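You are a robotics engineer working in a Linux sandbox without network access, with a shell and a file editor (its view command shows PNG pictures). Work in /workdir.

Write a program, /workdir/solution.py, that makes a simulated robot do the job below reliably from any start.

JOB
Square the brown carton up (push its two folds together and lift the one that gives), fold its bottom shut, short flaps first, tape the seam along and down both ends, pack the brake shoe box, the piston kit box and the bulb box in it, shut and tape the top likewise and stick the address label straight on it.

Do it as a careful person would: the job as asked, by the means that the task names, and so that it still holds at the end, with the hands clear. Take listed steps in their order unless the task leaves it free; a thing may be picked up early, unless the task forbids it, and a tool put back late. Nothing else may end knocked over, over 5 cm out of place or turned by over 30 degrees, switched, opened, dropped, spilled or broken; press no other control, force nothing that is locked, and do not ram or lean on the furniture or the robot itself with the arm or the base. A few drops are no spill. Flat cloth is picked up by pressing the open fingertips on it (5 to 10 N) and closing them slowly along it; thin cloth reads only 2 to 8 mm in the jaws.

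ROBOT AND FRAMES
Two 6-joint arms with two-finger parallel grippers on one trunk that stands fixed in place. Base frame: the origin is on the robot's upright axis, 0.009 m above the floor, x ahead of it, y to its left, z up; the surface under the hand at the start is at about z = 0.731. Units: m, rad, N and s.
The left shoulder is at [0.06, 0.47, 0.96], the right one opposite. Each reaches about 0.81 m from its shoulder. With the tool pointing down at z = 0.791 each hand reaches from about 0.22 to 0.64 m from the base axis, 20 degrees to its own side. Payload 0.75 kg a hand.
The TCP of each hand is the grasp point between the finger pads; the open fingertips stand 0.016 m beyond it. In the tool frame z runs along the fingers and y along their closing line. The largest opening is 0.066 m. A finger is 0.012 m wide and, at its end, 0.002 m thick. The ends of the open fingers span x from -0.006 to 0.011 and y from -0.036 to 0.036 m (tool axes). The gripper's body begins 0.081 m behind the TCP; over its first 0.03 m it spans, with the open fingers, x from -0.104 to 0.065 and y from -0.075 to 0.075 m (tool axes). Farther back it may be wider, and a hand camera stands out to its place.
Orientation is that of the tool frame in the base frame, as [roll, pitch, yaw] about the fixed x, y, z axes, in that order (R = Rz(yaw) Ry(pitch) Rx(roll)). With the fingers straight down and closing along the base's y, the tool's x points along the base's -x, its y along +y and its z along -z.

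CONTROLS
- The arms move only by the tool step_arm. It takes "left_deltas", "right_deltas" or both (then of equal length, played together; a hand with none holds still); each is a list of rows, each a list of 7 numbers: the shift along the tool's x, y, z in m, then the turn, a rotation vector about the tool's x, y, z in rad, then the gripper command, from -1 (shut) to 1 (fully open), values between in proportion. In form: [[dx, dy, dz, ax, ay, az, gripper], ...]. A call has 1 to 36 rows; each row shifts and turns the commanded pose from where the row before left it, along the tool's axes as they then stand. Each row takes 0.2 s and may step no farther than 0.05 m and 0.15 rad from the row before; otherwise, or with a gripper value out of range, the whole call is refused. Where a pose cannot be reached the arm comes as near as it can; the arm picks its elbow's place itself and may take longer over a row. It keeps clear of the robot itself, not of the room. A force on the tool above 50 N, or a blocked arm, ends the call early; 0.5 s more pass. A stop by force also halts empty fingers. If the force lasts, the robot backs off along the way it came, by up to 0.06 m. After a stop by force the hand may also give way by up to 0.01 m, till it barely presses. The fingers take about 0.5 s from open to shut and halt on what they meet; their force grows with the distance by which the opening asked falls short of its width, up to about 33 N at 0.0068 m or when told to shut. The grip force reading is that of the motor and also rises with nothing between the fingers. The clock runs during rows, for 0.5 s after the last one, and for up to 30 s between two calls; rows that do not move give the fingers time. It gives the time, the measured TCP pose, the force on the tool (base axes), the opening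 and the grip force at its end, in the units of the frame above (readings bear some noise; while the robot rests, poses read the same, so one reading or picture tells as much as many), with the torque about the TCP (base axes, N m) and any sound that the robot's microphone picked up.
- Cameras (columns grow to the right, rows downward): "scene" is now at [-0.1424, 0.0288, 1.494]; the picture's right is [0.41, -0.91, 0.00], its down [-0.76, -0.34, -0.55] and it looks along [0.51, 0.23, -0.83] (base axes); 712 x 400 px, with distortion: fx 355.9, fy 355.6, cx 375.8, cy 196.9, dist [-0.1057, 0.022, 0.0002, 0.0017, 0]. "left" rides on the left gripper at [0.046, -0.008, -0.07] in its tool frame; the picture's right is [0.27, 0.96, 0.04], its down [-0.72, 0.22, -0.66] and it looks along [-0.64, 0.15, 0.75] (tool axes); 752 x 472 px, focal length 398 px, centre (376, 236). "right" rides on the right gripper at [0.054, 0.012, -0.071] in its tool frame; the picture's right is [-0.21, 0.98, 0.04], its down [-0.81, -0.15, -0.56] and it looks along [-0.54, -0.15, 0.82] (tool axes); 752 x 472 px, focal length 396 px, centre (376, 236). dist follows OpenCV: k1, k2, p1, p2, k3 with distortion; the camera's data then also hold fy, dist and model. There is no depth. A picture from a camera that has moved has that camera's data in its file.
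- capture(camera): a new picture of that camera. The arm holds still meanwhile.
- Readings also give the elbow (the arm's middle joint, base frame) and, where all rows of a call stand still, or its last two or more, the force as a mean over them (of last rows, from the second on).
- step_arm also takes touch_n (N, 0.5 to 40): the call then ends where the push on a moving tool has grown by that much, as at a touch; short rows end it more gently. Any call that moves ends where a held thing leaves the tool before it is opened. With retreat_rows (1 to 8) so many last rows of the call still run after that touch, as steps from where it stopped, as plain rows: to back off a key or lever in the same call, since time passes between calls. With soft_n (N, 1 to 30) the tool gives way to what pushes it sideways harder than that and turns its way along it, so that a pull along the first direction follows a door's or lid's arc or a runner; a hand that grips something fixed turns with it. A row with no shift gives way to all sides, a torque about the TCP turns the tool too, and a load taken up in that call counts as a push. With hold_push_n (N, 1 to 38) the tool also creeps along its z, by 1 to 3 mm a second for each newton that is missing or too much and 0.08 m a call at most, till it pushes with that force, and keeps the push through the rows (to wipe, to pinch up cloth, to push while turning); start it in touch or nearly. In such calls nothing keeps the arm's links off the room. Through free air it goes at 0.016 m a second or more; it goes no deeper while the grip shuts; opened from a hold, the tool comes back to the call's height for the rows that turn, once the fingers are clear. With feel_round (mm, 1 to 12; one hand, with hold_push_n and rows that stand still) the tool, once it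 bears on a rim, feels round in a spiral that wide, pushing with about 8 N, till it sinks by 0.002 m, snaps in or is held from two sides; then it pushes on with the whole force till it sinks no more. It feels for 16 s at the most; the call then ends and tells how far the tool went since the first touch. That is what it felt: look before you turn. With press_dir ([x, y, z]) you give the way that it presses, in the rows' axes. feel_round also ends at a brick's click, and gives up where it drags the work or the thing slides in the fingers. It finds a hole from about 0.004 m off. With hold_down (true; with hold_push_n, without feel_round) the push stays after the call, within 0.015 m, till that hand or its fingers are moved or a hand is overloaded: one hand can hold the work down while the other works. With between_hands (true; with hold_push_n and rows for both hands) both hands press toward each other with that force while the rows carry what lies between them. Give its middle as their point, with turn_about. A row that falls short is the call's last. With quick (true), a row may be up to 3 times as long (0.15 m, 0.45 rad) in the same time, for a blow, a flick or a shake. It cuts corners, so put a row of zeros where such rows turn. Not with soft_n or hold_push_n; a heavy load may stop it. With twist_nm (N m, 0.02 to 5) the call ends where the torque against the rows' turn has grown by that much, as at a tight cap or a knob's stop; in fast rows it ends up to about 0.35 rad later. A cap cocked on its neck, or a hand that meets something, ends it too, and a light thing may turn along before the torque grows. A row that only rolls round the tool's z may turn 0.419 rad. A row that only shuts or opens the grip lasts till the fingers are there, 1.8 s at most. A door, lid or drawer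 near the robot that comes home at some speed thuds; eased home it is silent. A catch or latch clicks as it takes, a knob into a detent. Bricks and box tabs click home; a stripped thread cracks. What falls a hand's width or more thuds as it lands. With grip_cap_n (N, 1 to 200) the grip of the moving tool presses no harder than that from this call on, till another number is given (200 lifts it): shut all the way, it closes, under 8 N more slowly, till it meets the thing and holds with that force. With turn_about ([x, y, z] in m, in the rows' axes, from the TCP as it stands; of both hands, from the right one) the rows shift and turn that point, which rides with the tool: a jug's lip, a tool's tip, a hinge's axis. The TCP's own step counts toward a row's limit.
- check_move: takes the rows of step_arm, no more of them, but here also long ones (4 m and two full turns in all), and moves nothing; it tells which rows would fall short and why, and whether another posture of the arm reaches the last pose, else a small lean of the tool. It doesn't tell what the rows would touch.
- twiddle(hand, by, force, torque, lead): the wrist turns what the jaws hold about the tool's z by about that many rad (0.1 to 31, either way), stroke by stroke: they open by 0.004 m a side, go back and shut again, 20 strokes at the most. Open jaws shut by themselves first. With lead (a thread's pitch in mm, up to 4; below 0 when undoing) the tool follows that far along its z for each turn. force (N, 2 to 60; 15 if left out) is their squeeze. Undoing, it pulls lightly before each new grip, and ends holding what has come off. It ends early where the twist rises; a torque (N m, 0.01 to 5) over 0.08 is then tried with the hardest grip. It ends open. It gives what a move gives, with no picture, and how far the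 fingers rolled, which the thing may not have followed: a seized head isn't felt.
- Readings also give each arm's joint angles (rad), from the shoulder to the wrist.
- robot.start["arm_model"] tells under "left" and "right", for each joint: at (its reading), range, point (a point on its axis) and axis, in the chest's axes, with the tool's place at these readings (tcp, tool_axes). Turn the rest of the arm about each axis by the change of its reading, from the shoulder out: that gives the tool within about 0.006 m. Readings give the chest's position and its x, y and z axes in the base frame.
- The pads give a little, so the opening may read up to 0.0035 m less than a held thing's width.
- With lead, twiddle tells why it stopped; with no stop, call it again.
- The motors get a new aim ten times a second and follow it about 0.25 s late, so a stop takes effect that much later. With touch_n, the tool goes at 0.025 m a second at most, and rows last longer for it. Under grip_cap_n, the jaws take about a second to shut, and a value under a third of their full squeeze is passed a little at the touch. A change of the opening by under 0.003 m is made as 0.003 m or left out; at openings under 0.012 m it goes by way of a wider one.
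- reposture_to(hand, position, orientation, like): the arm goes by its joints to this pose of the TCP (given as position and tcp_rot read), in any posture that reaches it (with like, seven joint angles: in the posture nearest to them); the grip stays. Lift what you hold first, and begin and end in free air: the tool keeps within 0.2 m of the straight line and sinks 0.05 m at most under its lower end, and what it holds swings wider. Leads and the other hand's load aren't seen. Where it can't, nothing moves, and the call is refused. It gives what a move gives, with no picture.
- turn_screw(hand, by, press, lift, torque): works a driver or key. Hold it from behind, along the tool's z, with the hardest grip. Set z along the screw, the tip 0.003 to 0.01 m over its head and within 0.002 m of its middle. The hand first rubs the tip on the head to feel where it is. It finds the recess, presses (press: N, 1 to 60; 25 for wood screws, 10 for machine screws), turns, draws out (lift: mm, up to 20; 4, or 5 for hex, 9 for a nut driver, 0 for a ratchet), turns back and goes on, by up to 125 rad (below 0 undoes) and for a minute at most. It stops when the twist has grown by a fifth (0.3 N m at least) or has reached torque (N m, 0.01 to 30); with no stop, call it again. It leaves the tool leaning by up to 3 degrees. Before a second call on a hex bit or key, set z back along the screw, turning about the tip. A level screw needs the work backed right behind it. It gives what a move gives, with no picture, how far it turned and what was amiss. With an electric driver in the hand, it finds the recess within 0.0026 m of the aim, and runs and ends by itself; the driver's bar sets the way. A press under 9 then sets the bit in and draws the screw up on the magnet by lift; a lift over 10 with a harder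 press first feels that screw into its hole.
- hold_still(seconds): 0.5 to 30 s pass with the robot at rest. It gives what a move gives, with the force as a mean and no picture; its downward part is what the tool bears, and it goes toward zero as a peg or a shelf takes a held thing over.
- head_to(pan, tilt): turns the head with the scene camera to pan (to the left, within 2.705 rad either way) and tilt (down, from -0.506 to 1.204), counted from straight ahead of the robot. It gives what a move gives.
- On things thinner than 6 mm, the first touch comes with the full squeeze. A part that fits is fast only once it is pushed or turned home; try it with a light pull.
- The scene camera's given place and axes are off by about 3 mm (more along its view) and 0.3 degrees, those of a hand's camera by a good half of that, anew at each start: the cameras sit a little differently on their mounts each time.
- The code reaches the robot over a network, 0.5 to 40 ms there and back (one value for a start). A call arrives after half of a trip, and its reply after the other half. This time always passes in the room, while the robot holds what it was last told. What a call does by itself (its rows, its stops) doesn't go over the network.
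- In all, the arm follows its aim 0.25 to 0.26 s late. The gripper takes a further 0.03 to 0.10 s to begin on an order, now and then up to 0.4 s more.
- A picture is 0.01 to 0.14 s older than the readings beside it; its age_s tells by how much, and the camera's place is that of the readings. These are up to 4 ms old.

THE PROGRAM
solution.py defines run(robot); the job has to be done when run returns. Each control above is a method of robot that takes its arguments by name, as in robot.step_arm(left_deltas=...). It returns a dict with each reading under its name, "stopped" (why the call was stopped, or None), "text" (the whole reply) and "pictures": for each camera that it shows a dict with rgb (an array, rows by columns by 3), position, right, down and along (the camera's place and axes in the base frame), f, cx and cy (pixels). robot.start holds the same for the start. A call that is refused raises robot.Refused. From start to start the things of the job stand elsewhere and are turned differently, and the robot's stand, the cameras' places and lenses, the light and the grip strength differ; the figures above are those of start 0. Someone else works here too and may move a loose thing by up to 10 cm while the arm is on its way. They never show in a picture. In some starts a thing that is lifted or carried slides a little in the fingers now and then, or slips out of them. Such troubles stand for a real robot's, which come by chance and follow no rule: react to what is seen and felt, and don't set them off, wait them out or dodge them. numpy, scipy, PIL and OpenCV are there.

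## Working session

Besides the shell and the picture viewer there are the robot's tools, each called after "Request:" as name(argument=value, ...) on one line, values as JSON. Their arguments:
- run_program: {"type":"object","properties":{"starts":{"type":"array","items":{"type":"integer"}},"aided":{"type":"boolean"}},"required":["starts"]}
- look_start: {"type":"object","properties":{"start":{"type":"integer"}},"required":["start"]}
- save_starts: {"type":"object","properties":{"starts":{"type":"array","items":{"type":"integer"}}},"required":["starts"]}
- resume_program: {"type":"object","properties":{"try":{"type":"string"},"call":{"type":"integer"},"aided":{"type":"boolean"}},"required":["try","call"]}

Start 0 reads:
time_s: 0.0
left_position: [0.3689, 0.1967, 0.9856]
left_tcp_rot: [3.132, -0.009, -3.142]
left_force: [-0.5, -0.2, 1.4]
left_wrist_torque: [0.02, -0.05, -0.01]
left_gripper_width: 0.066
left_gripper_force: 0.1
left_joint angles: [0.724, 0.208, 0.0, 1.55, 0.0, 1.398, 0.724]
left_elbow: [0.1499, 0.3901, 1.241]
right_position: [0.32, -0.1526, 1.029]
right_tcp_rot: [-3.131, -0.007, 3.141]
right_force: [0.3, 0.2, -0.3]
right_wrist_torque: [-0.03, 0.02, -0.01]
right_gripper_width: 0.066
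right_gripper_force: 0.1
right_joint angles: [0.885, 0.183, 0.0, 1.44, 0.0, 1.532, 0.883]
right_elbow: [0.132, -0.382, 1.244]
chest position: [0.0001, -0.0001, 0.96]
chest axes: [[1.0, 0.0, 0.0], [0.0, 1.0, 0.0], [0.0, 0.0, 1.0]]
head pan, tilt: [0.421, 0.983]
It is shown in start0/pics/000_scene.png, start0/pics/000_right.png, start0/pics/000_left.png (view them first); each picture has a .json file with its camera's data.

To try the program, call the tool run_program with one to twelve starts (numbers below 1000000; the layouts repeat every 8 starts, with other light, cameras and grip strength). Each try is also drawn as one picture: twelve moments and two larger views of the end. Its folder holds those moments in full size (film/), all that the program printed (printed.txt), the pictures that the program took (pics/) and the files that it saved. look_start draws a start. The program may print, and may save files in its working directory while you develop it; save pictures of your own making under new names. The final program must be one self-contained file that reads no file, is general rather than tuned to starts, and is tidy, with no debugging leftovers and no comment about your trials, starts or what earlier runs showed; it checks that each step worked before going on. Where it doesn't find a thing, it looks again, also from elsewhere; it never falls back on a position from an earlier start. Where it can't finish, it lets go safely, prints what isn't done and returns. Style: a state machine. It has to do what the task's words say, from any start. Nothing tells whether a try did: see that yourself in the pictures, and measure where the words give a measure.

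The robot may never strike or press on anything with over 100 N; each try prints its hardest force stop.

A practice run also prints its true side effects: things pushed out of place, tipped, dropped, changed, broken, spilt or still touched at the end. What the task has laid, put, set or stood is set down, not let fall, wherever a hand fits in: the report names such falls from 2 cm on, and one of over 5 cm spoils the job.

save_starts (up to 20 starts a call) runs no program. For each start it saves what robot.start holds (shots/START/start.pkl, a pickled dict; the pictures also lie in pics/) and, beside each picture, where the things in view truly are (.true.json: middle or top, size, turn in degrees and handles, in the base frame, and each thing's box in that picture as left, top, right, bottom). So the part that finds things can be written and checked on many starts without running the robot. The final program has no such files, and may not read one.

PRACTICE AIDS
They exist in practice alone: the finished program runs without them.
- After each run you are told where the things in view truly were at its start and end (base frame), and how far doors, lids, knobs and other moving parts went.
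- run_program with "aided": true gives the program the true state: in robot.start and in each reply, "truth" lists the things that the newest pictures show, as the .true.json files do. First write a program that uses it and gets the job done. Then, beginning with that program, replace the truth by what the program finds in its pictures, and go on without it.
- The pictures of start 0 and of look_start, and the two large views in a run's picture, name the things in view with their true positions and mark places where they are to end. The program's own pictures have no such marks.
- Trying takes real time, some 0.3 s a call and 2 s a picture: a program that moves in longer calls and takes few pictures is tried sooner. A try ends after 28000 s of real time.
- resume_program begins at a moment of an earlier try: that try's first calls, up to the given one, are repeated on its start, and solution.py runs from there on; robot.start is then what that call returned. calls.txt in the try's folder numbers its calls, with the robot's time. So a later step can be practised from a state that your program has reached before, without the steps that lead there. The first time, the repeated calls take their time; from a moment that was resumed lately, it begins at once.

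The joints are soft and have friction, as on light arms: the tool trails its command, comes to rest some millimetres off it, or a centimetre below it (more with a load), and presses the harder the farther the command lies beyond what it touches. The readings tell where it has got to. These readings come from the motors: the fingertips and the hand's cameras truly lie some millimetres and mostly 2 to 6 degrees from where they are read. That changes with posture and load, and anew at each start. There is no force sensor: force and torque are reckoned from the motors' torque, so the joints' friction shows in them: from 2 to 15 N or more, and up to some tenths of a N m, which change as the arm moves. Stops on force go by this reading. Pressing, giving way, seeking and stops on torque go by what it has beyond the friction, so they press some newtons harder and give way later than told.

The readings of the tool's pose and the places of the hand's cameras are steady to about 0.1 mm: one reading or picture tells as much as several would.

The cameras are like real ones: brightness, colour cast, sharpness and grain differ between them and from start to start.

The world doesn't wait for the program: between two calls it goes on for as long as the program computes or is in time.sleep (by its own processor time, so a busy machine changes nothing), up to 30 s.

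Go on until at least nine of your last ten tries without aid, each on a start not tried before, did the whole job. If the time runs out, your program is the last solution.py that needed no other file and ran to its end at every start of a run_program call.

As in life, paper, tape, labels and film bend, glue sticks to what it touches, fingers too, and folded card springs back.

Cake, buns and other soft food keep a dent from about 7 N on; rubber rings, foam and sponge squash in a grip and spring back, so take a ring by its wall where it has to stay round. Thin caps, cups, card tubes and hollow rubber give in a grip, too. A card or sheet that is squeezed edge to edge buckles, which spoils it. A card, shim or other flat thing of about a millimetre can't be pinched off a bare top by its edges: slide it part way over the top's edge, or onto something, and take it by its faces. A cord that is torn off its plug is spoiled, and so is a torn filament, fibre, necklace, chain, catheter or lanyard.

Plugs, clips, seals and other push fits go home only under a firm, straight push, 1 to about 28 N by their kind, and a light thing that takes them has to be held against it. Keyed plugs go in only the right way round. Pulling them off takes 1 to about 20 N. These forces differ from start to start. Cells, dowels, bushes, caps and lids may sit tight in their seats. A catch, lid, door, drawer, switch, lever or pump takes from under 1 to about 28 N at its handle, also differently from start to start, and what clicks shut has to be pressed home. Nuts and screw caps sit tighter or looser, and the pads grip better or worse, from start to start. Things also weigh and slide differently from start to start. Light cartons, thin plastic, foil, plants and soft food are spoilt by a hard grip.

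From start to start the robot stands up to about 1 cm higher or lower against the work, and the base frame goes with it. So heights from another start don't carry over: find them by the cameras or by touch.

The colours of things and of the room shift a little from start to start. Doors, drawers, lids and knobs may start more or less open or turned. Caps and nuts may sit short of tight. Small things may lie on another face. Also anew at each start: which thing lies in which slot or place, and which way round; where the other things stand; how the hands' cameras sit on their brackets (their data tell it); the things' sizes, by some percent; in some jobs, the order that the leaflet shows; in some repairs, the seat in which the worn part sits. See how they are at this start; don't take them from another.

```bash
cd /workdir; ls -laR . | head -50; cat start0/pics/*.json; nproc; free -g; python3 -V; pip list 2>/dev/null | head -60
```

```text
.:
total 16
drwxr-xr-x  4 agent agent 4096 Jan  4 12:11 .
drwxr-xr-x 22 root  root  4096 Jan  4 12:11 ..
drwxr-xr-x  2 agent agent 4096 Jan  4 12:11 pics
drwxr-xr-x  3 agent agent 4096 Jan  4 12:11 start0

./pics:
total 8
drwxr-xr-x 2 agent agent 4096 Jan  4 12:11 .
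drwxr-xr-x 4 agent agent 4096 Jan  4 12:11 ..

./start0:
total 12
drwxr-xr-x 3 agent agent 4096 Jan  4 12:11 .
drwxr-xr-x 4 agent agent 4096 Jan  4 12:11 ..
drwxr-xr-x 2 agent agent 4096 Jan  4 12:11 pics

./start0/pics:
total 1448
drwxr-xr-x 2 agent agent   4096 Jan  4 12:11 .
drwxr-xr-x 3 agent agent   4096 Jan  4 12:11 ..
-rw-r--r-- 1 agent agent    199 Jan  1  1970 000_left.json
-rw-r--r-- 1 agent agent 532708 Jan  1  1970 000_left.png
-rw-r--r-- 1 agent agent    197 Jan  1  1970 000_right.json
-rw-r--r-- 1 agent agent 501838 Jan  1  1970 000_right.png
-rw-r--r-- 1 agent agent    273 Jan  1  1970 000_scene.json
-rw-r--r-- 1 agent agent 420473 Jan  1  1970 000_scene.png
{"position": [0.3247, 0.1887, 1.0558], "right": [-0.2672, 0.9633, -0.0266], "down": [0.7231, 0.2187, 0.6552], "along": [0.6369, 0.1559, -0.7551], "f": 397.8, "cx": 376.0, "cy": 236.0, "age_s": 0.039}{"position": [0.266, -0.1394, 1.1007], "right": [0.21, 0.9762, -0.0553], "down": [0.8157, -0.1438, 0.5604], "along": [0.539, -0.1627, -0.8264], "f": 396.3, "cx": 376.0, "cy": 236.0, "age_s": 0.029}{"position": [-0.1424, 0.0288, 1.494], "right": [0.4078, -0.9131, 0.0], "down": [-0.7596, -0.3393, -0.5548], "along": [0.5066, 0.2263, -0.832], "f": 355.9, "cx": 375.8, "cy": 196.9, "fy": 355.6, "dist": [-0.1057, 0.022, 0.0002, 0.0017, 0], "model": "radial", "age_s": 0.02}2
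               total        used        free      shared  buff/cache   available
Mem:               3           0           3           0           0           3
Swap:              0           0           0
Python 3.13.15
```

View /workdir/start0/pics/000_scene.png

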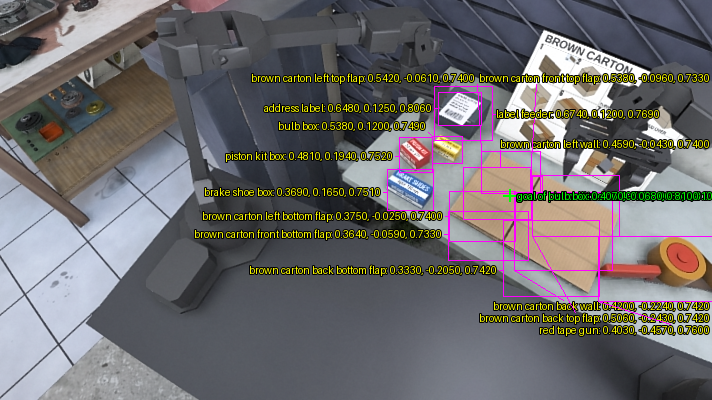

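View /workdir/start0/pics/000_left.png

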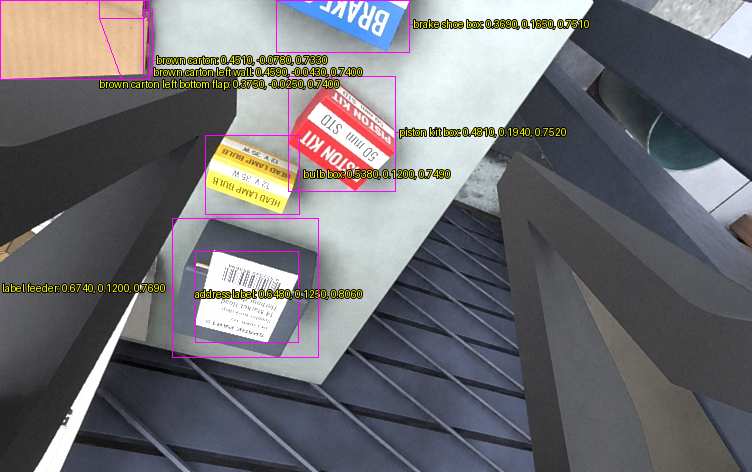

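View /workdir/start0/pics/000_right.png

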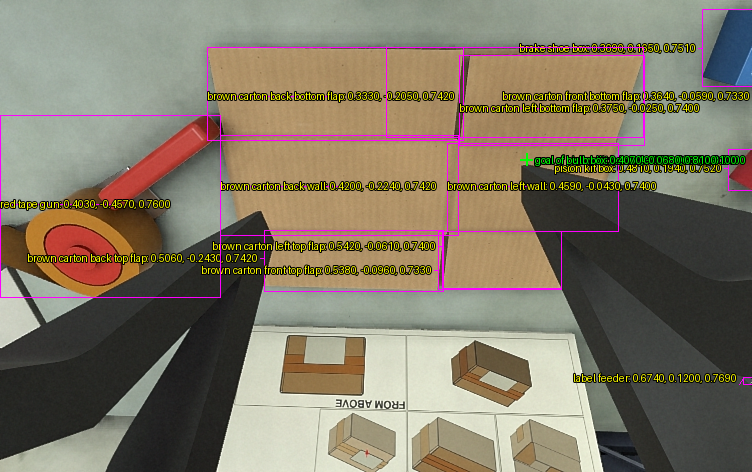

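Request:
save_starts(starts=[0,1,2,3,4,5,6,7,8,9,10,11,12,13,14,15])

```text
shots/0: start.pkl, pics/000_scene.true.json, pics/000_right.true.json, pics/000_left.true.json
shots/1: start.pkl, pics/000_scene.true.json, pics/000_right.true.json, pics/000_left.true.json
shots/2: start.pkl, pics/000_scene.true.json, pics/000_right.true.json, pics/000_left.true.json
shots/3: start.pkl, pics/000_scene.true.json, pics/000_right.true.json, pics/000_left.true.json
shots/4: start.pkl, pics/000_scene.true.json, pics/000_right.true.json, pics/000_left.true.json
shots/5: start.pkl, pics/000_scene.true.json, pics/000_right.true.json, pics/000_left.true.json
shots/6: start.pkl, pics/000_scene.true.json, pics/000_right.true.json, pics/000_left.true.json
shots/7: start.pkl, pics/000_scene.true.json, pics/000_right.true.json, pics/000_left.true.json
shots/8: start.pkl, pics/000_scene.true.json, pics/000_right.true.json, pics/000_left.true.json
shots/9: start.pkl, pics/000_scene.true.json, pics/000_right.true.json, pics/000_left.true.json
shots/10: start.pkl, pics/000_scene.true.json, pics/000_right.true.json, pics/000_left.true.json
shots/11: start.pkl, pics/000_scene.true.json, pics/000_right.true.json, pics/000_left.true.json
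shots/12: start.pkl, pics/000_scene.true.json, pics/000_right.true.json, pics/000_left.true.json
shots/13: start.pkl, pics/000_scene.true.json, pics/000_right.true.json, pics/000_left.true.json
shots/14: start.pkl, pics/000_scene.true.json, pics/000_right.true.json, pics/000_left.true.json
shots/15: start.pkl, pics/000_scene.true.json, pics/000_right.true.json, pics/000_left.true.json
```

```bash
cd /workdir; ls -R shots/0; cat shots/0/pics/000_scene.true.json; echo; python3 -c "
import pickle
d=pickle.load(open('shots/0/start.pkl','rb'))
for k,v in d.items():
    if k=='pictures':
        for c,p in v.items(): print(c,{kk:(vv if kk!='rgb' else vv.shape) for kk,vv in p.items()})
    else: print(k,':',v)
"; python3 -c "
import cv2,numpy,scipy,PIL;print(cv2.__version__,numpy.__version__,scipy.__version__,PIL.__version__)
try:
  import matplotlib; print('mpl')
except Exception as e: print(e)
"; which gcc g++ cc git
```

```text
shots/0:
pics
start.pkl

shots/0/pics:
000_left.json
000_left.png
000_left.true.json
000_right.json
000_right.png
000_right.true.json
000_scene.json
000_scene.png
000_scene.true.json
{"time_s": 0.0, "things": [{"name": "brown carton", "centre": [0.451, -0.078, 0.733], "size": [0.22, 0.101, 0.004], "yaw": -102.0, "tilt": 0, "foot_top_z": [0.731, 0.736]}, {"name": "brake shoe box", "centre": [0.369, 0.165, 0.751], "size": [0.107, 0.051, 0.039], "yaw": -101.0, "tilt": 0, "foot_top_z": [0.731, 0.77], "box": [387, 169, 433, 210]}, {"name": "brown carton inside", "top": [0.407, -0.068, 0.81], "size": [0.208, 0.138], "yaw": -102.0}, {"name": "piston kit box", "centre": [0.481, 0.194, 0.752], "size": [0.07, 0.051, 0.042], "yaw": -119.0, "tilt": 0, "foot_top_z": [0.731, 0.773], "box": [399, 137, 432, 172]}, {"name": "bulb box", "centre": [0.538, 0.12, 0.749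], "size": [0.07, 0.035, 0.035], "yaw": -104.0, "tilt": 0, "foot_top_z": [0.731, 0.766], "box": [432, 136, 462, 163]}, {"name": "address label", "centre": [0.648, 0.125, 0.806], "size": [0.076, 0.114, 0.0], "yaw": -102.0, "tilt": 0, "foot_top_z": [0.806, 0.807], "box": [438, 92, 481, 125]}, {"name": "brown carton back bottom flap", "centre": [0.333, -0.205, 0.742], "handles": [[0.296, -0.234, 0.742]], "moves": "turns", "axis": [-0.21, -0.98, 0.0], "pivot": [0.37, -0.213, 0.742], "now": 0.0, "shut_open": [90.0, 0.0], "box": [503, 220, 599, 296]}, {"name": "brown carton back wall", "centre": [0.42, -0.224, 0.742], "moves": "turns", "axis": [-0.98, 0.21, 0.0], "pivot": [0.396, -0.332, 0.739], "now": 178.0, "shut_open": [90.0, 0.0], "box": [514, 192, 612, 270]}, {"name": "brown carton front bottom flap", "centre": [0.364, -0.059, 0.733], "handles": [[0.343, -0.018, 0.733]], "moves": "turns", "axis": [0.21, 0.98, 0.0], "pivot": [0.402, -0.067, 0.733], "now": 0.0, "shut_open": [90.0, 0.0], "box": [448, 211, 528, 260]}, {"name": "brown carton left bottom flap", "centre": [0.375, -0.025, 0.74], "handles": [[0.341, -0.042, 0.741]], "moves": "turns", "axis": [-0.21, -0.98, 0.03], "pivot": [0.413, -0.033, 0.74], "now": 0.0, "shut_open": [90.0, 0.0], "box": [449, 191, 515, 241]}, {"name": "brown carton left wall", "centre": [0.459, -0.043, 0.74], "moves": "turns", "axis": [-0.98, 0.21, 0.0], "pivot": [0.443, -0.117, 0.741], "now": 2.0, "shut_open": [90.0, 0.0], "box": [463, 167, 531, 219]}, {"name": "brown carton back top flap", "centre": [0.506, -0.243, 0.742], "handles": [[0.535, -0.249, 0.742]], "moves": "turns", "axis": [0.21, 0.98, 0.0], "pivot": [0.469, -0.235, 0.742], "now": 0.0, "shut_open": [90.0, 0.0], "box": [532, 175, 619, 236]}, {"name": "brown carton front top flap", "centre":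 [0.538, -0.096, 0.733], "handles": [[0.567, -0.103, 0.733]], "moves": "turns", "axis": [-0.21, -0.98, 0.0], "pivot": [0.501, -0.088, 0.733], "now": 0.0, "shut_open": [90.0, 0.0], "box": [530, 176, 542, 193]}, {"name": "brown carton left top flap", "centre": [0.542, -0.061, 0.74], "handles": [[0.571, -0.067, 0.74]], "moves": "turns", "axis": [0.21, 0.98, -0.03], "pivot": [0.504, -0.053, 0.74], "now": 0.0, "shut_open": [90.0, 0.0], "box": [481, 151, 540, 193]}, {"name": "label feeder", "centre": [0.674, 0.12, 0.769], "size": [0.12, 0.118, 0.075], "yaw": -102.0, "tilt": 0, "foot_top_z": [0.731, 0.806], "box": [434, 86, 492, 140]}, {"name": "red tape gun", "centre": [0.403, -0.457, 0.76], "size": [0.307, 0.125, 0.058], "yaw": -69.0, "tilt": 0, "foot_top_z": [0.731, 0.789], "handles": [[0.354, -0.375, 0.76]], "box": [598, 236, 743, 301]}]}
stopped : None
text : time_s: 0.0
left_position: [0.3689, 0.1967, 0.9856]
left_tcp_rot: [3.132, -0.009, -3.142]
left_force: [-0.5, -0.2, 1.4]
left_wrist_torque: [0.02, -0.05, -0.01]
left_gripper_width: 0.066
left_gripper_force: 0.1
left_joint angles: [0.724, 0.208, 0.0, 1.55, 0.0, 1.398, 0.724]
left_elbow: [0.1499, 0.3901, 1.241]
right_position: [0.32, -0.1526, 1.029]
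right_tcp_rot: [-3.131, -0.007, 3.141]
right_force: [0.3, 0.2, -0.3]
right_wrist_torque: [-0.03, 0.02, -0.01]
right_gripper_width: 0.066
right_gripper_force: 0.1
right_joint angles: [0.885, 0.183, 0.0, 1.44, 0.0, 1.532, 0.883]
right_elbow: [0.132, -0.382, 1.244]
chest position: [0.0001, -0.0001, 0.96]
chest axes: [[1.0, 0.0, 0.0], [0.0, 1.0, 0.0], [0.0, 0.0, 1.0]]
head pan, tilt: [0.421, 0.983]
time_s : 0.0
left_position : [0.3689, 0.1967, 0.9856]
left_tcp_rot : [3.132, -0.009, -3.142]
left_force : [-0.5, -0.2, 1.4]
left_wrist_torque : [0.02, -0.05, -0.01]
left_gripper_width : 0.066
left_gripper_force : 0.1
left_joint angles : [0.724, 0.208, 0.0, 1.55, 0.0, 1.398, 0.724]
left_elbow : [0.1499, 0.3901, 1.241]
right_position : [0.32, -0.1526, 1.029]
right_tcp_rot : [-3.131, -0.007, 3.141]
right_force : [0.3, 0.2, -0.3]
right_wrist_torque : [-0.03, 0.02, -0.01]
right_gripper_width : 0.066
right_gripper_force : 0.1
right_joint angles : [0.885, 0.183, 0.0, 1.44, 0.0, 1.532, 0.883]
right_elbow : [0.132, -0.382, 1.244]
chest position : [0.0001, -0.0001, 0.96]
chest axes : [[1.0, 0.0, 0.0], [0.0, 1.0, 0.0], [0.0, 0.0, 1.0]]
head pan, tilt : [0.421, 0.983]
scene {'position': array([-0.1424,  0.0288,  1.494 ]), 'right': array([ 0.4078, -0.9131,  0.    ]), 'down': array([-0.7596, -0.3393, -0.5548]), 'along': array([ 0.5066,  0.2263, -0.832 ]), 'f': 355.9, 'cx': 375.8, 'cy': 196.9, 'fy': 355.6, 'dist': array([-0.1057,  0.022 ,  0.0002,  0.0017,  0.    ]), 'model': 'radial', 'age_s': 0.02, 'rgb': (400, 712, 3)}
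right {'position': array([ 0.266 , -0.1394,  1.1007]), 'right': array([ 0.21  ,  0.9762, -0.0553]), 'down': array([ 0.8157, -0.1438,  0.5604]), 'along': array([ 0.539 , -0.1627, -0.8264]), 'f': 396.3, 'cx': 376.0, 'cy': 236.0, 'age_s': 0.029, 'rgb': (472, 752, 3)}
left {'position': array([0.3247, 0.1887, 1.0558]), 'right': array([-0.2672,  0.9633, -0.0266]), 'down': array([0.7231, 0.2187, 0.6552]), 'along': array([ 0.6369,  0.1559, -0.7551]), 'f': 397.8, 'cx': 376.0, 'cy': 236.0, 'age_s': 0.039, 'rgb': (472, 752, 3)}
arm_model : {'left': {'at': [0.72484, 0.20804, 0.0, 1.54985, 0.0, 1.39731, 0.72344], 'range': [[-3.05433, 3.05433], [-1.81514, 1.22173], [0.0, 0.0], [0.03491, 3.10669], [-3.05433, 3.05433], [-1.8326, 2.19911], [-3.05433, 3.05433]], 'point': [[0.06, 0.47, -0.048], [0.06, 0.47, 0.0], [0.06, 0.47, 0.0], [0.15, 0.3903, 0.2812], [0.2971, 0.26, 0.244], [0.3707, 0.1949, 0.2254], [0.3696, 0.1958, 0.1207]], 'axis': [[0.0, 0.0, -1.0], [0.663, 0.7486, 0.0], [0.0, 0.0, 0.0], [0.663, 0.7486, 0.0], [-0.7356, 0.6514, 0.1861], [0.663, 0.7487, -0.0001], [0.0103, -0.0091, 0.9999]], 'slides': [False, False, False, False, False, False, False], 'tcp': [0.3687, 0.1967, 0.0257], 'tool_axes': [[-1.0, 0.0005, 0.0096], [0.0005, 1.0, 0.0091], [-0.0095, 0.0091, -0.9999]]}, 'right': {'at': [0.88488, 0.18274, 0.0, 1.43955, -0.00017, 1.53205, 0.88366], 'range': [[-3.05433, 3.05433], [-1.81514, 1.22173], [0.0, 0.0], [0.03491, 3.10669], [-3.05433, 3.05433], [-1.8326, 2.19911], [-3.05433, 3.05433]], 'point': [[0.06, -0.47, -0.0481], [0.06, -0.47, 0.0], [0.06, -0.47, 0.0], [0.1316, -0.3825, 0.2842], [0.2581, -0.2279, 0.2739], [0.3214, -0.1506, 0.2687], [0.3206, -0.1517, 0.164]], 'axis': [[0.0, 0.0, 1.0], [-0.7738, 0.6334, 0.0], [0.0, 0.0, 0.0], [-0.7738, 0.6334, 0.0], [0.6325, 0.7728, -0.0516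], [-0.7738, 0.6334, -0.0001], [-0.0081, -0.01, -0.9999]], 'slides': [False, False, False, False, False, False, False], 'tcp': [0.3199, -0.1526, 0.069], 'tool_axes': [[-1.0, -0.0004, 0.0073], [-0.0005, 1.0, -0.01], [-0.0073, -0.01, -0.9999]]}}
4.12.0 2.3.5 1.16.1 12.3.0
No module named 'matplotlib'which: no gcc in (/usr/local/sbin:/usr/local/bin:/usr/sbin:/usr/bin:/sbin:/bin)
which: no g++ in (/usr/local/sbin:/usr/local/bin:/usr/sbin:/usr/bin:/sbin:/bin)
which: no cc in (/usr/local/sbin:/usr/local/bin:/usr/sbin:/usr/bin:/sbin:/bin)
which: no git in (/usr/local/sbin:/usr/local/bin:/usr/sbin:/usr/bin:/sbin:/bin)
```

```bash
cd /workdir; mkdir -p t; cat > t/mont.py <<'E'
import sys,cv2,numpy as np
def mont(files,out,cols=2,scale=1.0):
    ims=[cv2.imread(f) if isinstance(f,str) else f for f in files]
    h=max(i.shape[0] for i in ims);w=max(i.shape[1] for i in ims)
    rows=(len(ims)+cols-1)//cols
    M=np.zeros((rows*h,cols*w,3),np.uint8)
    for k,i in enumerate(ims):
        i=i.copy()
        if isinstance(files[k],str):
            cv2.putText(i,'/'.join(files[k].split('/')[-1:]),(4,16),0,0.55,(0,0,0),3);cv2.putText(i,'/'.join(files[k].split('/')[-1:]),(4,16),0,0.55,(0,255,255),1)
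        M[k//cols*h:k//cols*h+i.shape[0],k%cols*w:k%cols*w+i.shape[1]]=i
    if scale!=1: M=cv2.resize(M,None,fx=scale,fy=scale,interpolation=cv2.INTER_AREA if scale<1 else cv2.INTER_CUBIC)
    cv2.imwrite(out,M)
if __name__=='__main__':
    mont(sys.argv[4:],sys.argv[1],int(sys.argv[2]),float(sys.argv[3]))
E
python3 t/mont.py t/a.png 2 1 shots/{0,1,2,3,4,5,6,7}/pics/000_scene.png
python3 - <<'E'
import json
for s in range(16):
    th={}
    for c in ['scene','left','right']:
        for t in json.load(open(f'/workdir/shots/{s}/pics/000_{c}.true.json'))['things']: th[t['name']]=t
    print('---',s)
    for n,t in th.items():
        if 'flap' in n or 'wall' in n: continue
        print('  ',n,t.get('centre',t.get('top')),t.get('size'),t.get('yaw'),t.get('tilt'),t.get('foot_top_z'),t.get('handles',''))
E
```

```text
--- 0
   brown carton [0.451, -0.078, 0.733] [0.22, 0.101, 0.004] -102.0 0 [0.731, 0.736] 
   brake shoe box [0.369, 0.165, 0.751] [0.107, 0.051, 0.039] -101.0 0 [0.731, 0.77] 
   brown carton inside [0.407, -0.068, 0.81] [0.208, 0.138] -102.0 None None 
   piston kit box [0.481, 0.194, 0.752] [0.07, 0.051, 0.042] -119.0 0 [0.731, 0.773] 
   bulb box [0.538, 0.12, 0.749] [0.07, 0.035, 0.035] -104.0 0 [0.731, 0.766] 
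   address label [0.648, 0.125, 0.806] [0.076, 0.114, 0.0] -102.0 0 [0.806, 0.807] 
   label feeder [0.674, 0.12, 0.769] [0.12, 0.118, 0.075] -102.0 0 [0.731, 0.806] 
   red tape gun [0.403, -0.457, 0.76] [0.307, 0.125, 0.058] -69.0 0 [0.731, 0.789] [[0.354, -0.375, 0.76]]
--- 1
   brake shoe box [0.297, 0.317, 0.769] [0.111, 0.053, 0.041] -70.0 0 [0.748, 0.789] 
   brown carton inside [0.302, 0.033, 0.827] [0.208, 0.138] -64.0 None None 
   piston kit box [0.38, 0.297, 0.77] [0.073, 0.053, 0.044] -79.0 0 [0.748, 0.792] 
   bulb box [0.448, 0.305, 0.767] [0.073, 0.037, 0.037] -91.0 0 [0.748, 0.785] 
   address label [0.546, 0.308, 0.824] [0.076, 0.114, 0.0] -106.0 0 [0.823, 0.824] 
   label feeder [0.571, 0.301, 0.786] [0.12, 0.118, 0.075] -106.0 0 [0.748, 0.823] 
   carton leaflet [0.689, -0.02, 0.881] [0.42, 0.193, 0.265] -89.0 0 [0.748, 1.014] 
   red tape gun [0.474, -0.348, 0.777] [0.307, 0.125, 0.058] 41.0 0 [0.748, 0.806] [[0.416, -0.423, 0.777]]
--- 2
   brown carton [0.442, -0.044, 0.735] [0.22, 0.101, 0.004] -92.0 0 [0.733, 0.737] 
   brake shoe box [0.481, 0.22, 0.755] [0.115, 0.055, 0.042] -77.0 0 [0.733, 0.776] 
   brown carton inside [0.398, -0.042, 0.812] [0.208, 0.138] -92.0 None None 
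   piston kit box [0.571, 0.183, 0.756] [0.075, 0.055, 0.045] -102.0 0 [0.733, 0.779] 
   bulb box [0.65, 0.227, 0.753] [0.075, 0.038, 0.038] -93.0 0 [0.733, 0.772] 
   address label [0.742, 0.218, 0.809] [0.076, 0.114, 0.0] -97.0 0 [0.808, 0.809] 
   label feeder [0.767, 0.215, 0.771] [0.12, 0.118, 0.075] -97.0 0 [0.733, 0.808] 
--- 3
   brown carton [0.428, 0.043, 0.735] [0.22, 0.101, 0.004] -87.0 0 [0.733, 0.736] 
   brake shoe box [0.302, 0.265, 0.755] [0.124, 0.059, 0.045] -77.0 0 [0.733, 0.778] 
   brown carton inside [0.383, 0.041, 0.811] [0.208, 0.138] -87.0 None None 
   piston kit box [0.388, 0.317, 0.757] [0.081, 0.059, 0.048] -77.0 0 [0.733, 0.781] 
   bulb box [0.465, 0.276, 0.753] [0.081, 0.041, 0.041] -92.0 0 [0.733, 0.774] 
   address label [0.573, 0.283, 0.808] [0.076, 0.114, 0.0] -82.0 0 [0.807, 0.809] 
   label feeder [0.598, 0.287, 0.77] [0.12, 0.118, 0.075] -82.0 0 [0.733, 0.808] 
--- 4
   brown carton [0.413, -0.099, 0.747] [0.22, 0.101, 0.004] -83.0 0 [0.745, 0.749] 
   brake shoe box [0.404, 0.141, 0.767] [0.12, 0.058, 0.044] -93.0 0 [0.745, 0.789] 
   brown carton inside [0.369, -0.105, 0.824] [0.208, 0.138] -83.0 None None 
   piston kit box [0.57, 0.072, 0.769] [0.078, 0.058, 0.047] 48.0 0 [0.745, 0.792] 
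   bulb box [0.506, 0.171, 0.765] [0.078, 0.04, 0.04] 95.0 0 [0.745, 0.785] 
   address label [0.685, 0.166, 0.82] [0.076, 0.114, 0.0] -104.0 0 [0.82, 0.821] 
   red tape gun [0.387, -0.441, 0.774] [0.307, 0.125, 0.058] -45.0 0 [0.745, 0.803] [[0.309, -0.387, 0.774]]
   carton leaflet [0.744, -0.191, 0.878] [0.42, 0.193, 0.265] -105.0 0 [0.745, 1.011] 
--- 5
   brown carton [0.446, -0.056, 0.748] [0.22, 0.101, 0.004] -101.0 0 [0.747, 0.75] 
   brake shoe box [0.664, 0.099, 0.766] [0.107, 0.051, 0.039] 97.0 0 [0.747, 0.786] 
   brown carton inside [0.402, -0.047, 0.825] [0.208, 0.138] -101.0 None None 
   piston kit box [0.432, 0.139, 0.768] [0.07, 0.051, 0.042] 97.0 0 [0.747, 0.788] 
   bulb box [0.569, 0.195, 0.764] [0.07, 0.035, 0.035] -89.0 0 [0.747, 0.782] 
   address label [0.741, 0.217, 0.822] [0.076, 0.114, 0.0] -128.0 0 [0.821, 0.822] 
--- 6
   brown carton [0.451, -0.105, 0.737] [0.22, 0.101, 0.004] -105.0 0 [0.735, 0.739] 
   brake shoe box [0.476, 0.147, 0.758] [0.124, 0.059, 0.045] 62.0 0 [0.735, 0.78] 
   brown carton inside [0.408, -0.094, 0.814] [0.208, 0.138] -105.0 None None 
   piston kit box [0.391, 0.169, 0.759] [0.081, 0.059, 0.048] 65.0 0 [0.735, 0.784] 
   bulb box [0.555, 0.093, 0.756] [0.081, 0.041, 0.041] -115.0 0 [0.735, 0.776] 
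   address label [0.657, 0.089, 0.81] [0.076, 0.114, 0.0] -105.0 0 [0.81, 0.811] 
   red tape gun [0.411, -0.478, 0.764] [0.307, 0.125, 0.058] -29.0 0 [0.735, 0.793] [[0.32, -0.448, 0.764]]
   carton leaflet [0.716, -0.252, 0.868] [0.42, 0.193, 0.265] -105.0 0 [0.735, 1.001] 
--- 7
   brown carton [0.45, -0.102, 0.735] [0.22, 0.101, 0.004] -104.0 0 [0.733, 0.738] 
   brake shoe box [0.383, 0.111, 0.753] [0.11, 0.053, 0.04] -89.0 0 [0.733, 0.773] 
   brown carton inside [0.406, -0.091, 0.812] [0.208, 0.138] -104.0 None None 
   piston kit box [0.535, 0.115, 0.755] [0.072, 0.053, 0.043] 61.0 0 [0.733, 0.776] 
   bulb box [0.459, 0.134, 0.751] [0.072, 0.036, 0.036] 67.0 0 [0.733, 0.77] 
   address label [0.654, 0.095, 0.808] [0.076, 0.114, 0.0] -104.0 0 [0.808, 0.809] 
   carton leaflet [0.716, -0.246, 0.866] [0.42, 0.193, 0.265] -104.0 0 [0.733, 0.998] 
   red tape gun [0.411, -0.495, 0.762] [0.307, 0.125, 0.058] -112.0 0 [0.733, 0.791] [[0.431, -0.402, 0.762]]
--- 8
   brown carton [0.451, -0.077, 0.733] [0.22, 0.101, 0.004] -102.0 0 [0.731, 0.736] 
   brake shoe box [0.369, 0.165, 0.751] [0.107, 0.051, 0.039] -101.0 0 [0.731, 0.77] 
   brown carton inside [0.407, -0.068, 0.81] [0.208, 0.138] -102.0 None None 
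   piston kit box [0.481, 0.194, 0.752] [0.07, 0.051, 0.042] -119.0 0 [0.731, 0.773] 
   bulb box [0.538, 0.12, 0.749] [0.07, 0.035, 0.035] -104.0 0 [0.731, 0.766] 
   address label [0.648, 0.126, 0.806] [0.076, 0.114, 0.0] -102.0 0 [0.806, 0.807] 
   label feeder [0.674, 0.12, 0.769] [0.12, 0.118, 0.075] -102.0 0 [0.731, 0.806] 
   carton leaflet [0.722, -0.213, 0.864] [0.42, 0.193, 0.265] -102.0 0 [0.731, 0.996] 
--- 9
   brake shoe box [0.297, 0.317, 0.769] [0.111, 0.053, 0.041] -70.0 0 [0.748, 0.789] 
   brown carton inside [0.302, 0.033, 0.827] [0.208, 0.138] -64.0 None None 
   piston kit box [0.38, 0.297, 0.77] [0.073, 0.053, 0.044] -79.0 0 [0.748, 0.792] 
   bulb box [0.448, 0.305, 0.767] [0.073, 0.037, 0.037] -91.0 0 [0.748, 0.785] 
   address label [0.546, 0.308, 0.824] [0.076, 0.114, 0.0] -106.0 0 [0.823, 0.824] 
   label feeder [0.571, 0.301, 0.786] [0.12, 0.118, 0.075] -106.0 0 [0.748, 0.823] 
   carton leaflet [0.689, -0.02, 0.881] [0.42, 0.193, 0.265] -89.0 0 [0.748, 1.014] 
   red tape gun [0.474, -0.348, 0.777] [0.307, 0.125, 0.058] 41.0 0 [0.748, 0.806] [[0.415, -0.423, 0.777]]
--- 10
   brown carton [0.442, -0.044, 0.735] [0.22, 0.101, 0.004] -92.0 0 [0.733, 0.737] 
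   brake shoe box [0.481, 0.22, 0.755] [0.115, 0.055, 0.042] -77.0 0 [0.733, 0.776] 
   brown carton inside [0.398, -0.042, 0.812] [0.208, 0.138] -92.0 None None 
   piston kit box [0.571, 0.183, 0.756] [0.075, 0.055, 0.045] -102.0 0 [0.733, 0.779] 
   bulb box [0.65, 0.227, 0.753] [0.075, 0.038, 0.038] -93.0 0 [0.733, 0.772] 
   address label [0.742, 0.218, 0.809] [0.076, 0.114, 0.0] -97.0 0 [0.808, 0.809] 
--- 11
   brown carton [0.428, 0.043, 0.735] [0.22, 0.101, 0.004] -87.0 0 [0.733, 0.736] 
   brake shoe box [0.302, 0.265, 0.755] [0.124, 0.059, 0.045] -77.0 0 [0.733, 0.778] 
   brown carton inside [0.383, 0.041, 0.811] [0.208, 0.138] -87.0 None None 
   piston kit box [0.388, 0.317, 0.757] [0.081, 0.059, 0.048] -77.0 0 [0.733, 0.781] 
   bulb box [0.465, 0.276, 0.753] [0.081, 0.041, 0.041] -92.0 0 [0.733, 0.774] 
   address label [0.573, 0.283, 0.808] [0.076, 0.114, 0.0] -82.0 0 [0.807, 0.809] 
   label feeder [0.598, 0.287, 0.77] [0.12, 0.118, 0.075] -82.0 0 [0.733, 0.808] 
   carton leaflet [0.701, -0.019, 0.866] [0.42, 0.193, 0.265] -90.0 0 [0.733, 0.998] 
--- 12
   brown carton [0.413, -0.099, 0.747] [0.22, 0.101, 0.004] -83.0 0 [0.745, 0.749] 
   brake shoe box [0.404, 0.141, 0.767] [0.12, 0.058, 0.044] -93.0 0 [0.745, 0.789] 
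   brown carton inside [0.369, -0.105, 0.824] [0.208, 0.138] -83.0 None None 
   piston kit box [0.57, 0.072, 0.769] [0.078, 0.058, 0.047] 48.0 0 [0.745, 0.792] 
   bulb box [0.506, 0.171, 0.765] [0.078, 0.04, 0.04] 95.0 0 [0.745, 0.785] 
   address label [0.685, 0.166, 0.82] [0.076, 0.114, 0.0] -104.0 0 [0.82, 0.821] 
   red tape gun [0.387, -0.441, 0.774] [0.307, 0.125, 0.058] -45.0 0 [0.745, 0.803] [[0.309, -0.387, 0.774]]
--- 13
   brown carton [0.446, -0.056, 0.748] [0.22, 0.101, 0.004] -101.0 0 [0.747, 0.75] 
   brake shoe box [0.664, 0.099, 0.766] [0.107, 0.051, 0.039] 97.0 0 [0.747, 0.786] 
   brown carton inside [0.402, -0.047, 0.825] [0.208, 0.138] -101.0 None None 
   piston kit box [0.432, 0.139, 0.768] [0.07, 0.051, 0.042] 97.0 0 [0.747, 0.788] 
   bulb box [0.569, 0.195, 0.764] [0.07, 0.035, 0.035] -89.0 0 [0.747, 0.782] 
   address label [0.741, 0.217, 0.822] [0.076, 0.114, 0.0] -128.0 0 [0.821, 0.822] 
   red tape gun [0.481, -0.432, 0.776] [0.307, 0.125, 0.058] 28.0 0 [0.747, 0.805] [[0.406, -0.491, 0.776]]
   carton leaflet [0.795, -0.138, 0.879] [0.42, 0.193, 0.265] -98.0 0 [0.747, 1.012] 
--- 14
   brown carton [0.451, -0.105, 0.737] [0.22, 0.101, 0.004] -105.0 0 [0.735, 0.739] 
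   brake shoe box [0.476, 0.147, 0.758] [0.124, 0.059, 0.045] 62.0 0 [0.735, 0.78] 
   brown carton inside [0.408, -0.094, 0.814] [0.208, 0.138] -105.0 None None 
   piston kit box [0.391, 0.169, 0.759] [0.081, 0.059, 0.048] 65.0 0 [0.735, 0.784] 
   bulb box [0.555, 0.093, 0.756] [0.081, 0.041, 0.041] -115.0 0 [0.735, 0.776] 
   address label [0.657, 0.089, 0.81] [0.076, 0.114, 0.0] -105.0 0 [0.81, 0.811] 
   label feeder [0.682, 0.083, 0.773] [0.12, 0.118, 0.075] -105.0 0 [0.735, 0.81] 
   red tape gun [0.411, -0.478, 0.764] [0.307, 0.125, 0.058] -29.0 0 [0.735, 0.793] [[0.32, -0.448, 0.764]]
--- 15
   brown carton [0.45, -0.102, 0.735] [0.22, 0.101, 0.004] -104.0 0 [0.733, 0.738] 
   brake shoe box [0.383, 0.111, 0.753] [0.11, 0.053, 0.04] -89.0 0 [0.733, 0.773] 
   brown carton inside [0.406, -0.091, 0.812] [0.208, 0.138] -104.0 None None 
   piston kit box [0.535, 0.115, 0.755] [0.072, 0.053, 0.043] 61.0 0 [0.733, 0.776] 
   bulb box [0.459, 0.134, 0.751] [0.072, 0.036, 0.036] 67.0 0 [0.733, 0.77] 
   address label [0.654, 0.095, 0.808] [0.076, 0.114, 0.0] -104.0 0 [0.808, 0.809] 
   carton leaflet [0.716, -0.246, 0.866] [0.42, 0.193, 0.265] -104.0 0 [0.733, 0.998] 
   label feeder [0.679, 0.088, 0.771] [0.12, 0.118, 0.075] -104.0 0 [0.733, 0.808] 
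```

View /workdir/t/a.png

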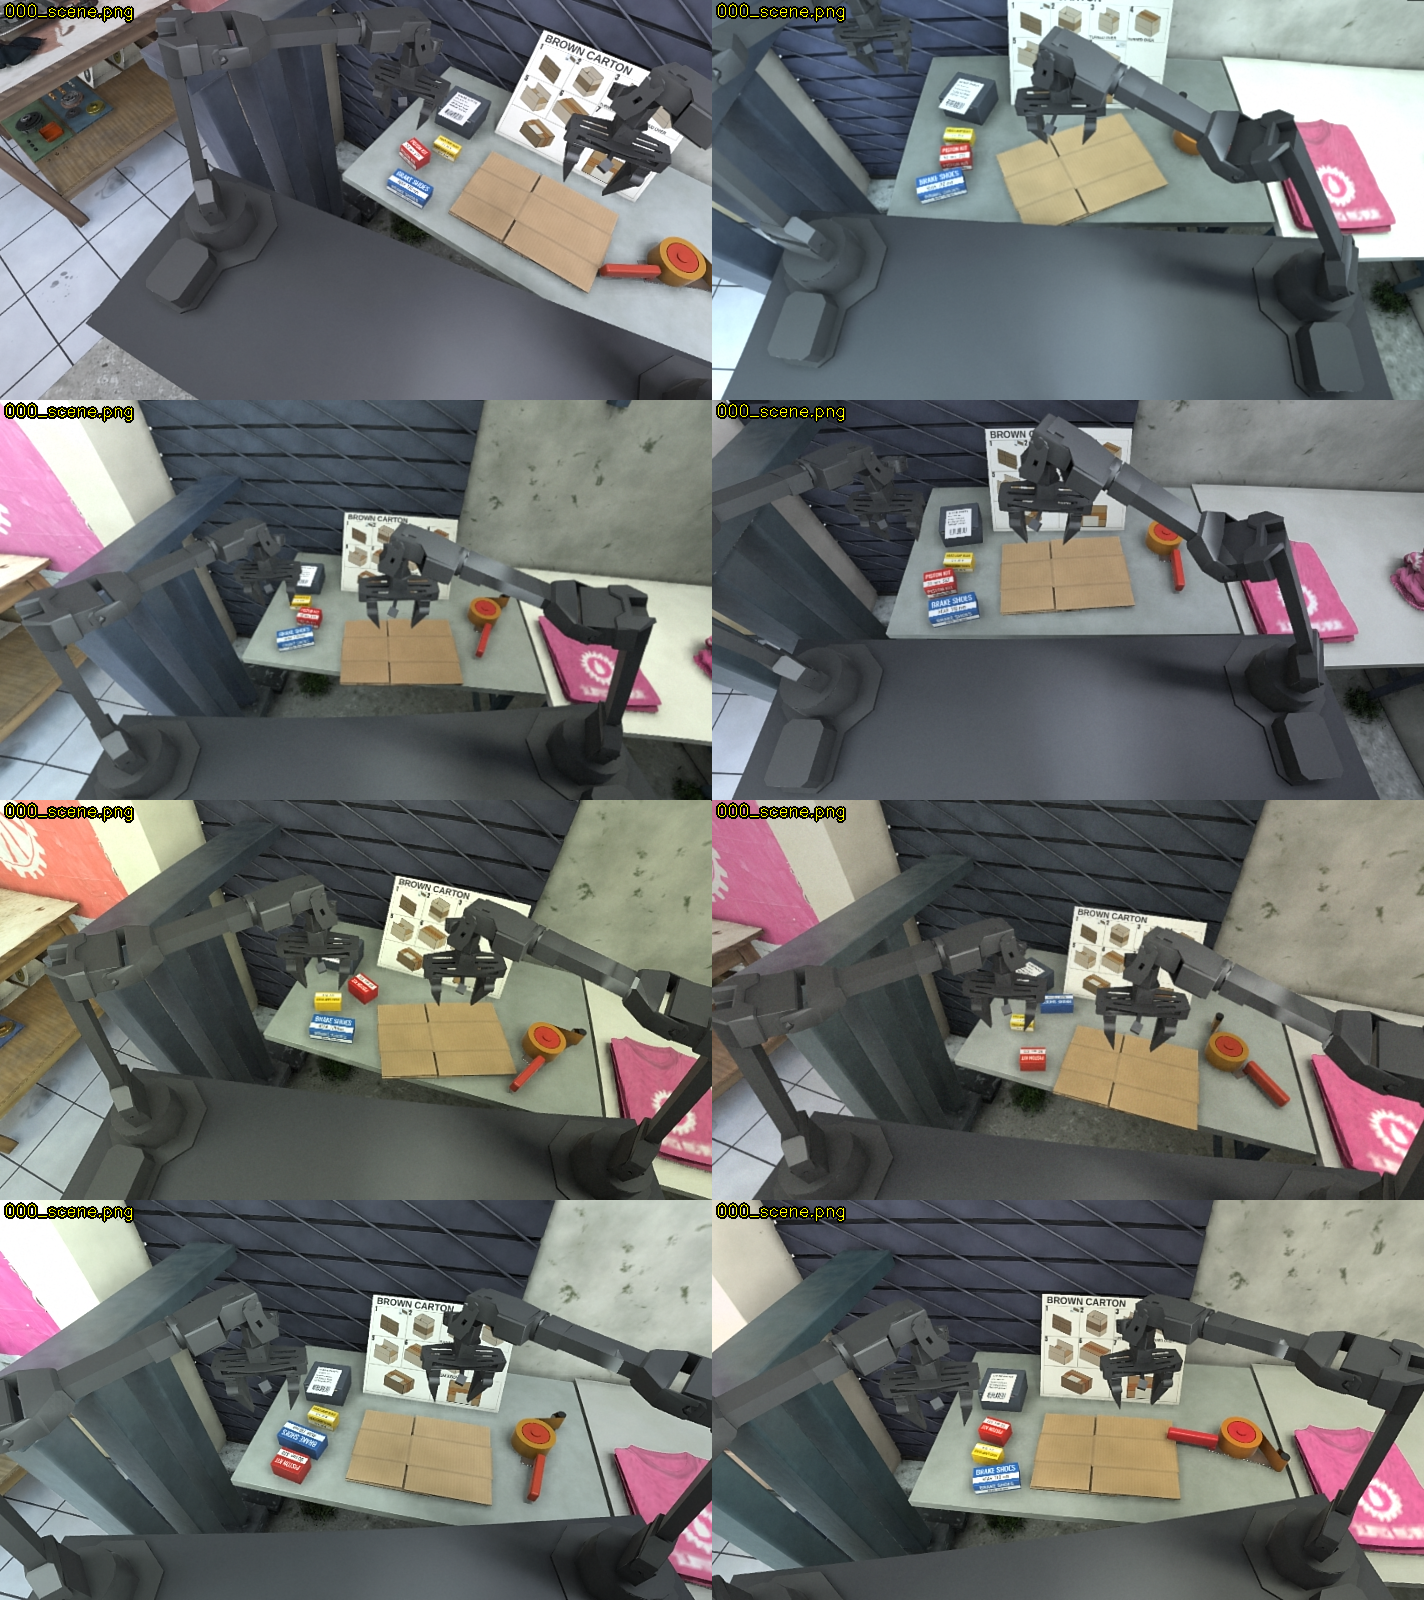

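```bash
cd /workdir; python3 - <<'E'
import pickle,numpy as np
np.set_printoptions(precision=4,suppress=True,linewidth=200)
for s in range(0,10):
    d=pickle.load(open(f'shots/{s}/start.pkl','rb'))
    print(s,d['left_position'],d['left_tcp_rot'],d['right_position'],d['right_tcp_rot'],d['head pan, tilt'],d['chest position'])
    for c in ['scene','left','right']:
        p=d['pictures'][c]
        if c=='scene': print('   ',p['position'],p['f'],p['cx'],p['cy'],p['dist'],p['rgb'].shape)
        else:
            from scipy.spatial.transform import Rotation as Ro
            R=Ro.from_euler('xyz',d[c+'_tcp_rot']).as_matrix()
            print('   ',R.T@(p['position']-d[c+'_position']),R.T@p['right'],R.T@p['along'],p['f'],p['rgb'].shape)
    m=d['arm_model']['left'];P=np.array(m['point'])
    print('   ',np.linalg.norm(P[3]-P[1]),np.linalg.norm(P[5]-P[3]),np.linalg.norm(np.array(m['tcp'])-P[5]))
E
```

```text
0 [0.3689, 0.1967, 0.9856] [3.132, -0.009, -3.142] [0.32, -0.1526, 1.029] [-3.131, -0.007, 3.141] [0.421, 0.983] [0.0001, -0.0001, 0.96]
    [-0.1424  0.0288  1.494 ] 355.9 375.8 196.9 [-0.1057  0.022   0.0002  0.0017  0.    ] (400, 712, 3)
    [ 0.0448 -0.0073 -0.0699] [0.2673 0.9629 0.0382] [-0.6436  0.149   0.7508] 397.8 (472, 752, 3)
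    [ 0.0545  0.0124 -0.0715] [-0.2098  0.9768  0.0435] [-0.5449 -0.1537  0.8243] 396.3 (472, 752, 3)
    0.30581944019306556 0.30000548328322263 0.19971812636813915
1 [0.4406, 0.4016, 1.0092] [3.138, -0.011, 3.141] [0.2885, 0.0258, 0.9793] [-3.126, -0.007, -3.14] [0.054, 1.061] [0.0001, -0.0, 0.9601]
    [-0.1414  0.0035  1.4886] 357.1 353.4 204.6 [-0.1505  0.0423 -0.0004 -0.0008  0.    ] (400, 712, 3)
    [ 0.0465 -0.0112 -0.0729] [ 0.2155  0.9745 -0.0633] [-0.5589  0.1762  0.8103] 435.4 (472, 752, 3)
    [ 0.047   0.0178 -0.0701] [-0.27    0.9624 -0.0284] [-0.5968 -0.1442  0.7893] 396.3 (472, 752, 3)
    0.3058859427956767 0.29999001650054957 0.1998109106130093
2 [0.3971, 0.2151, 1.0138] [3.133, -0.009, 3.14] [0.2803, -0.0725, 1.0586] [-3.131, -0.005, -3.141] [-0.026, 0.733] [0.0, 0.0001, 0.96]
    [-0.1234 -0.0022  1.5134] 291.7 367.5 188.5 [-0.108   0.0244 -0.0004  0.0006  0.    ] (400, 712, 3)
    [ 0.0455 -0.015  -0.0724] [0.2929 0.9554 0.0387] [-0.5635  0.1398  0.8142] 373.2 (472, 752, 3)
    [ 0.0551  0.0186 -0.074 ] [-0.26    0.9649 -0.0389] [-0.5758 -0.1226  0.8084] 398.9 (472, 752, 3)
    0.30579309998755694 0.29999524996239524 0.19971627374853557
3 [0.3646, 0.3362, 0.9808] [3.138, -0.012, -3.141] [0.2908, 0.0013, 1.0565] [-3.14, -0.001, -3.14] [-0.016, 1.007] [-0.0002, -0.0, 0.9601]
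    [-0.1377 -0.0011  1.4923] 322.5 346.7 197.5 [-0.0994  0.0221 -0.0004  0.0007  0.    ] (400, 712, 3)
    [ 0.0462 -0.0176 -0.07  ] [ 0.2697  0.9618 -0.0462] [-0.5549  0.1945  0.8089] 371.1 (472, 752, 3)
    [ 0.0546  0.0105 -0.0722] [-0.1569  0.9872  0.0293] [-0.6086 -0.1199  0.7844] 358.7 (472, 752, 3)
    0.3059070773944271 0.2999416276544488 0.19971852693228037
4 [0.3272, 0.1364, 1.0373] [3.129, -0.009, 3.141] [0.3265, -0.1369, 1.0173] [-3.133, -0.009, 3.142] [0.112, 0.88] [0.0001, -0.0001, 0.9599]
    [-0.1309  0.0086  1.5015] 320.7 357.1 212.0 [-0.1248  0.0234  0.0014 -0.0017  0.    ] (400, 712, 3)
    [ 0.0493 -0.0171 -0.0701] [ 0.2295  0.9731 -0.0204] [-0.6298  0.1644  0.7591] 436.1 (472, 752, 3)
    [ 0.0563  0.0108 -0.0744] [-0.2655  0.964  -0.0193] [-0.6141 -0.1536  0.7742] 381.6 (472, 752, 3)
    0.305886841822266 0.3000098331721812 0.19972345881242892
5 [0.3185, 0.1548, 1.0384] [3.131, -0.01, 3.14] [0.2795, -0.0784, 1.0525] [-3.129, -0.007, -3.141] [0.105, 0.723] [0.0002, -0.0, 0.9602]
    [-0.1235  0.0088  1.5142] 328.4 346.5 191.3 [-0.0824  0.0292  0.0005  0.0007  0.    ] (400, 712, 3)
    [ 0.0516 -0.0094 -0.0741] [ 0.2276  0.9708 -0.0758] [-0.5764  0.1971  0.793 ] 426.8 (472, 752, 3)
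    [ 0.0535  0.0119 -0.0743] [-0.2247  0.974   0.0277] [-0.5107 -0.1418  0.8479] 394.4 (472, 752, 3)
    0.30582534231158803 0.29998148276185316 0.1997210554748798
6 [0.3203, 0.1528, 1.0658] [3.133, -0.007, 3.14] [0.3683, -0.1993, 1.0289] [-3.134, -0.007, -3.14] [-0.042, 0.798] [-0.0001, 0.0001, 0.96]
    [-0.1263 -0.0033  1.508 ] 350.5 365.4 204.8 [-0.094   0.0393 -0.0005 -0.0004  0.    ] (400, 712, 3)
    [ 0.0457 -0.0158 -0.0723] [ 0.2747  0.961  -0.0328] [-0.5693  0.1901  0.7999] 404.3 (472, 752, 3)
    [ 0.0472  0.0101 -0.0712] [-0.276   0.9611  0.0007] [-0.5479 -0.1579  0.8215] 374.2 (472, 752, 3)
    0.3058460560478098 0.30007482400228114 0.1997139454319603
7 [0.3197, 0.1525, 1.0468] [3.135, -0.007, -3.142] [0.3656, -0.2035, 0.9969] [-3.133, -0.007, -3.14] [-0.15, 0.806] [0.0001, 0.0001, 0.96]
    [-0.1276 -0.0121  1.5074] 362.4 364.0 207.4 [-0.0814  0.0167  0.0002 -0.0005  0.    ] (400, 712, 3)
    [ 0.0528 -0.0163 -0.0726] [ 0.169   0.9844 -0.0496] [-0.6232  0.1457  0.7683] 444.8 (472, 752, 3)
    [ 0.0476  0.0113 -0.0742] [-0.3373  0.9403 -0.0452] [-0.562  -0.1626  0.8109] 379.7 (472, 752, 3)
    0.3058779168230358 0.29994402811191284 0.19981053525777867
8 [0.3771, 0.1806, 1.0005] [3.134, -0.009, 3.14] [0.3343, -0.1162, 0.9823] [-3.129, -0.009, -3.141] [-0.356, 0.906] [0.0001, 0.0, 0.9601]
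    [-0.1365 -0.0263  1.4996] 315.9 357.6 200.7 [-0.0773  0.0001 -0.0001  0.0023  0.    ] (400, 712, 3)
    [ 0.0456 -0.0061 -0.0721] [ 0.3106  0.9505 -0.0078] [-0.5413  0.1836  0.8206] 356.9 (472, 752, 3)
    [ 0.0452  0.012  -0.0708] [-0.2477  0.9673 -0.0553] [-0.5382 -0.0899  0.838 ] 363.2 (472, 752, 3)
    0.30587490907231996 0.30000973317544216 0.19981564002850224
9 [0.3722, 0.4672, 1.0688] [3.14, -0.009, 3.141] [0.2891, 0.0202, 0.9895] [-3.126, -0.007, -3.142] [-0.033, 0.99] [0.0002, -0.0, 0.9599]
    [-0.1367 -0.0023  1.4936] 356.9 363.9 201.5 [-0.1201  0.0366  0.0006 -0.0003  0.    ] (400, 712, 3)
    [ 0.0497 -0.0092 -0.0709] [0.3362 0.9404 0.0486] [-0.5936  0.1716  0.7863] 438.0 (472, 752, 3)
    [ 0.0532  0.013  -0.0705] [-0.2808  0.9588 -0.0431] [-0.5926 -0.1378  0.7936] 357.0 (472, 752, 3)
    0.30582522786715943 0.30002714877157366 0.199709263680982
```

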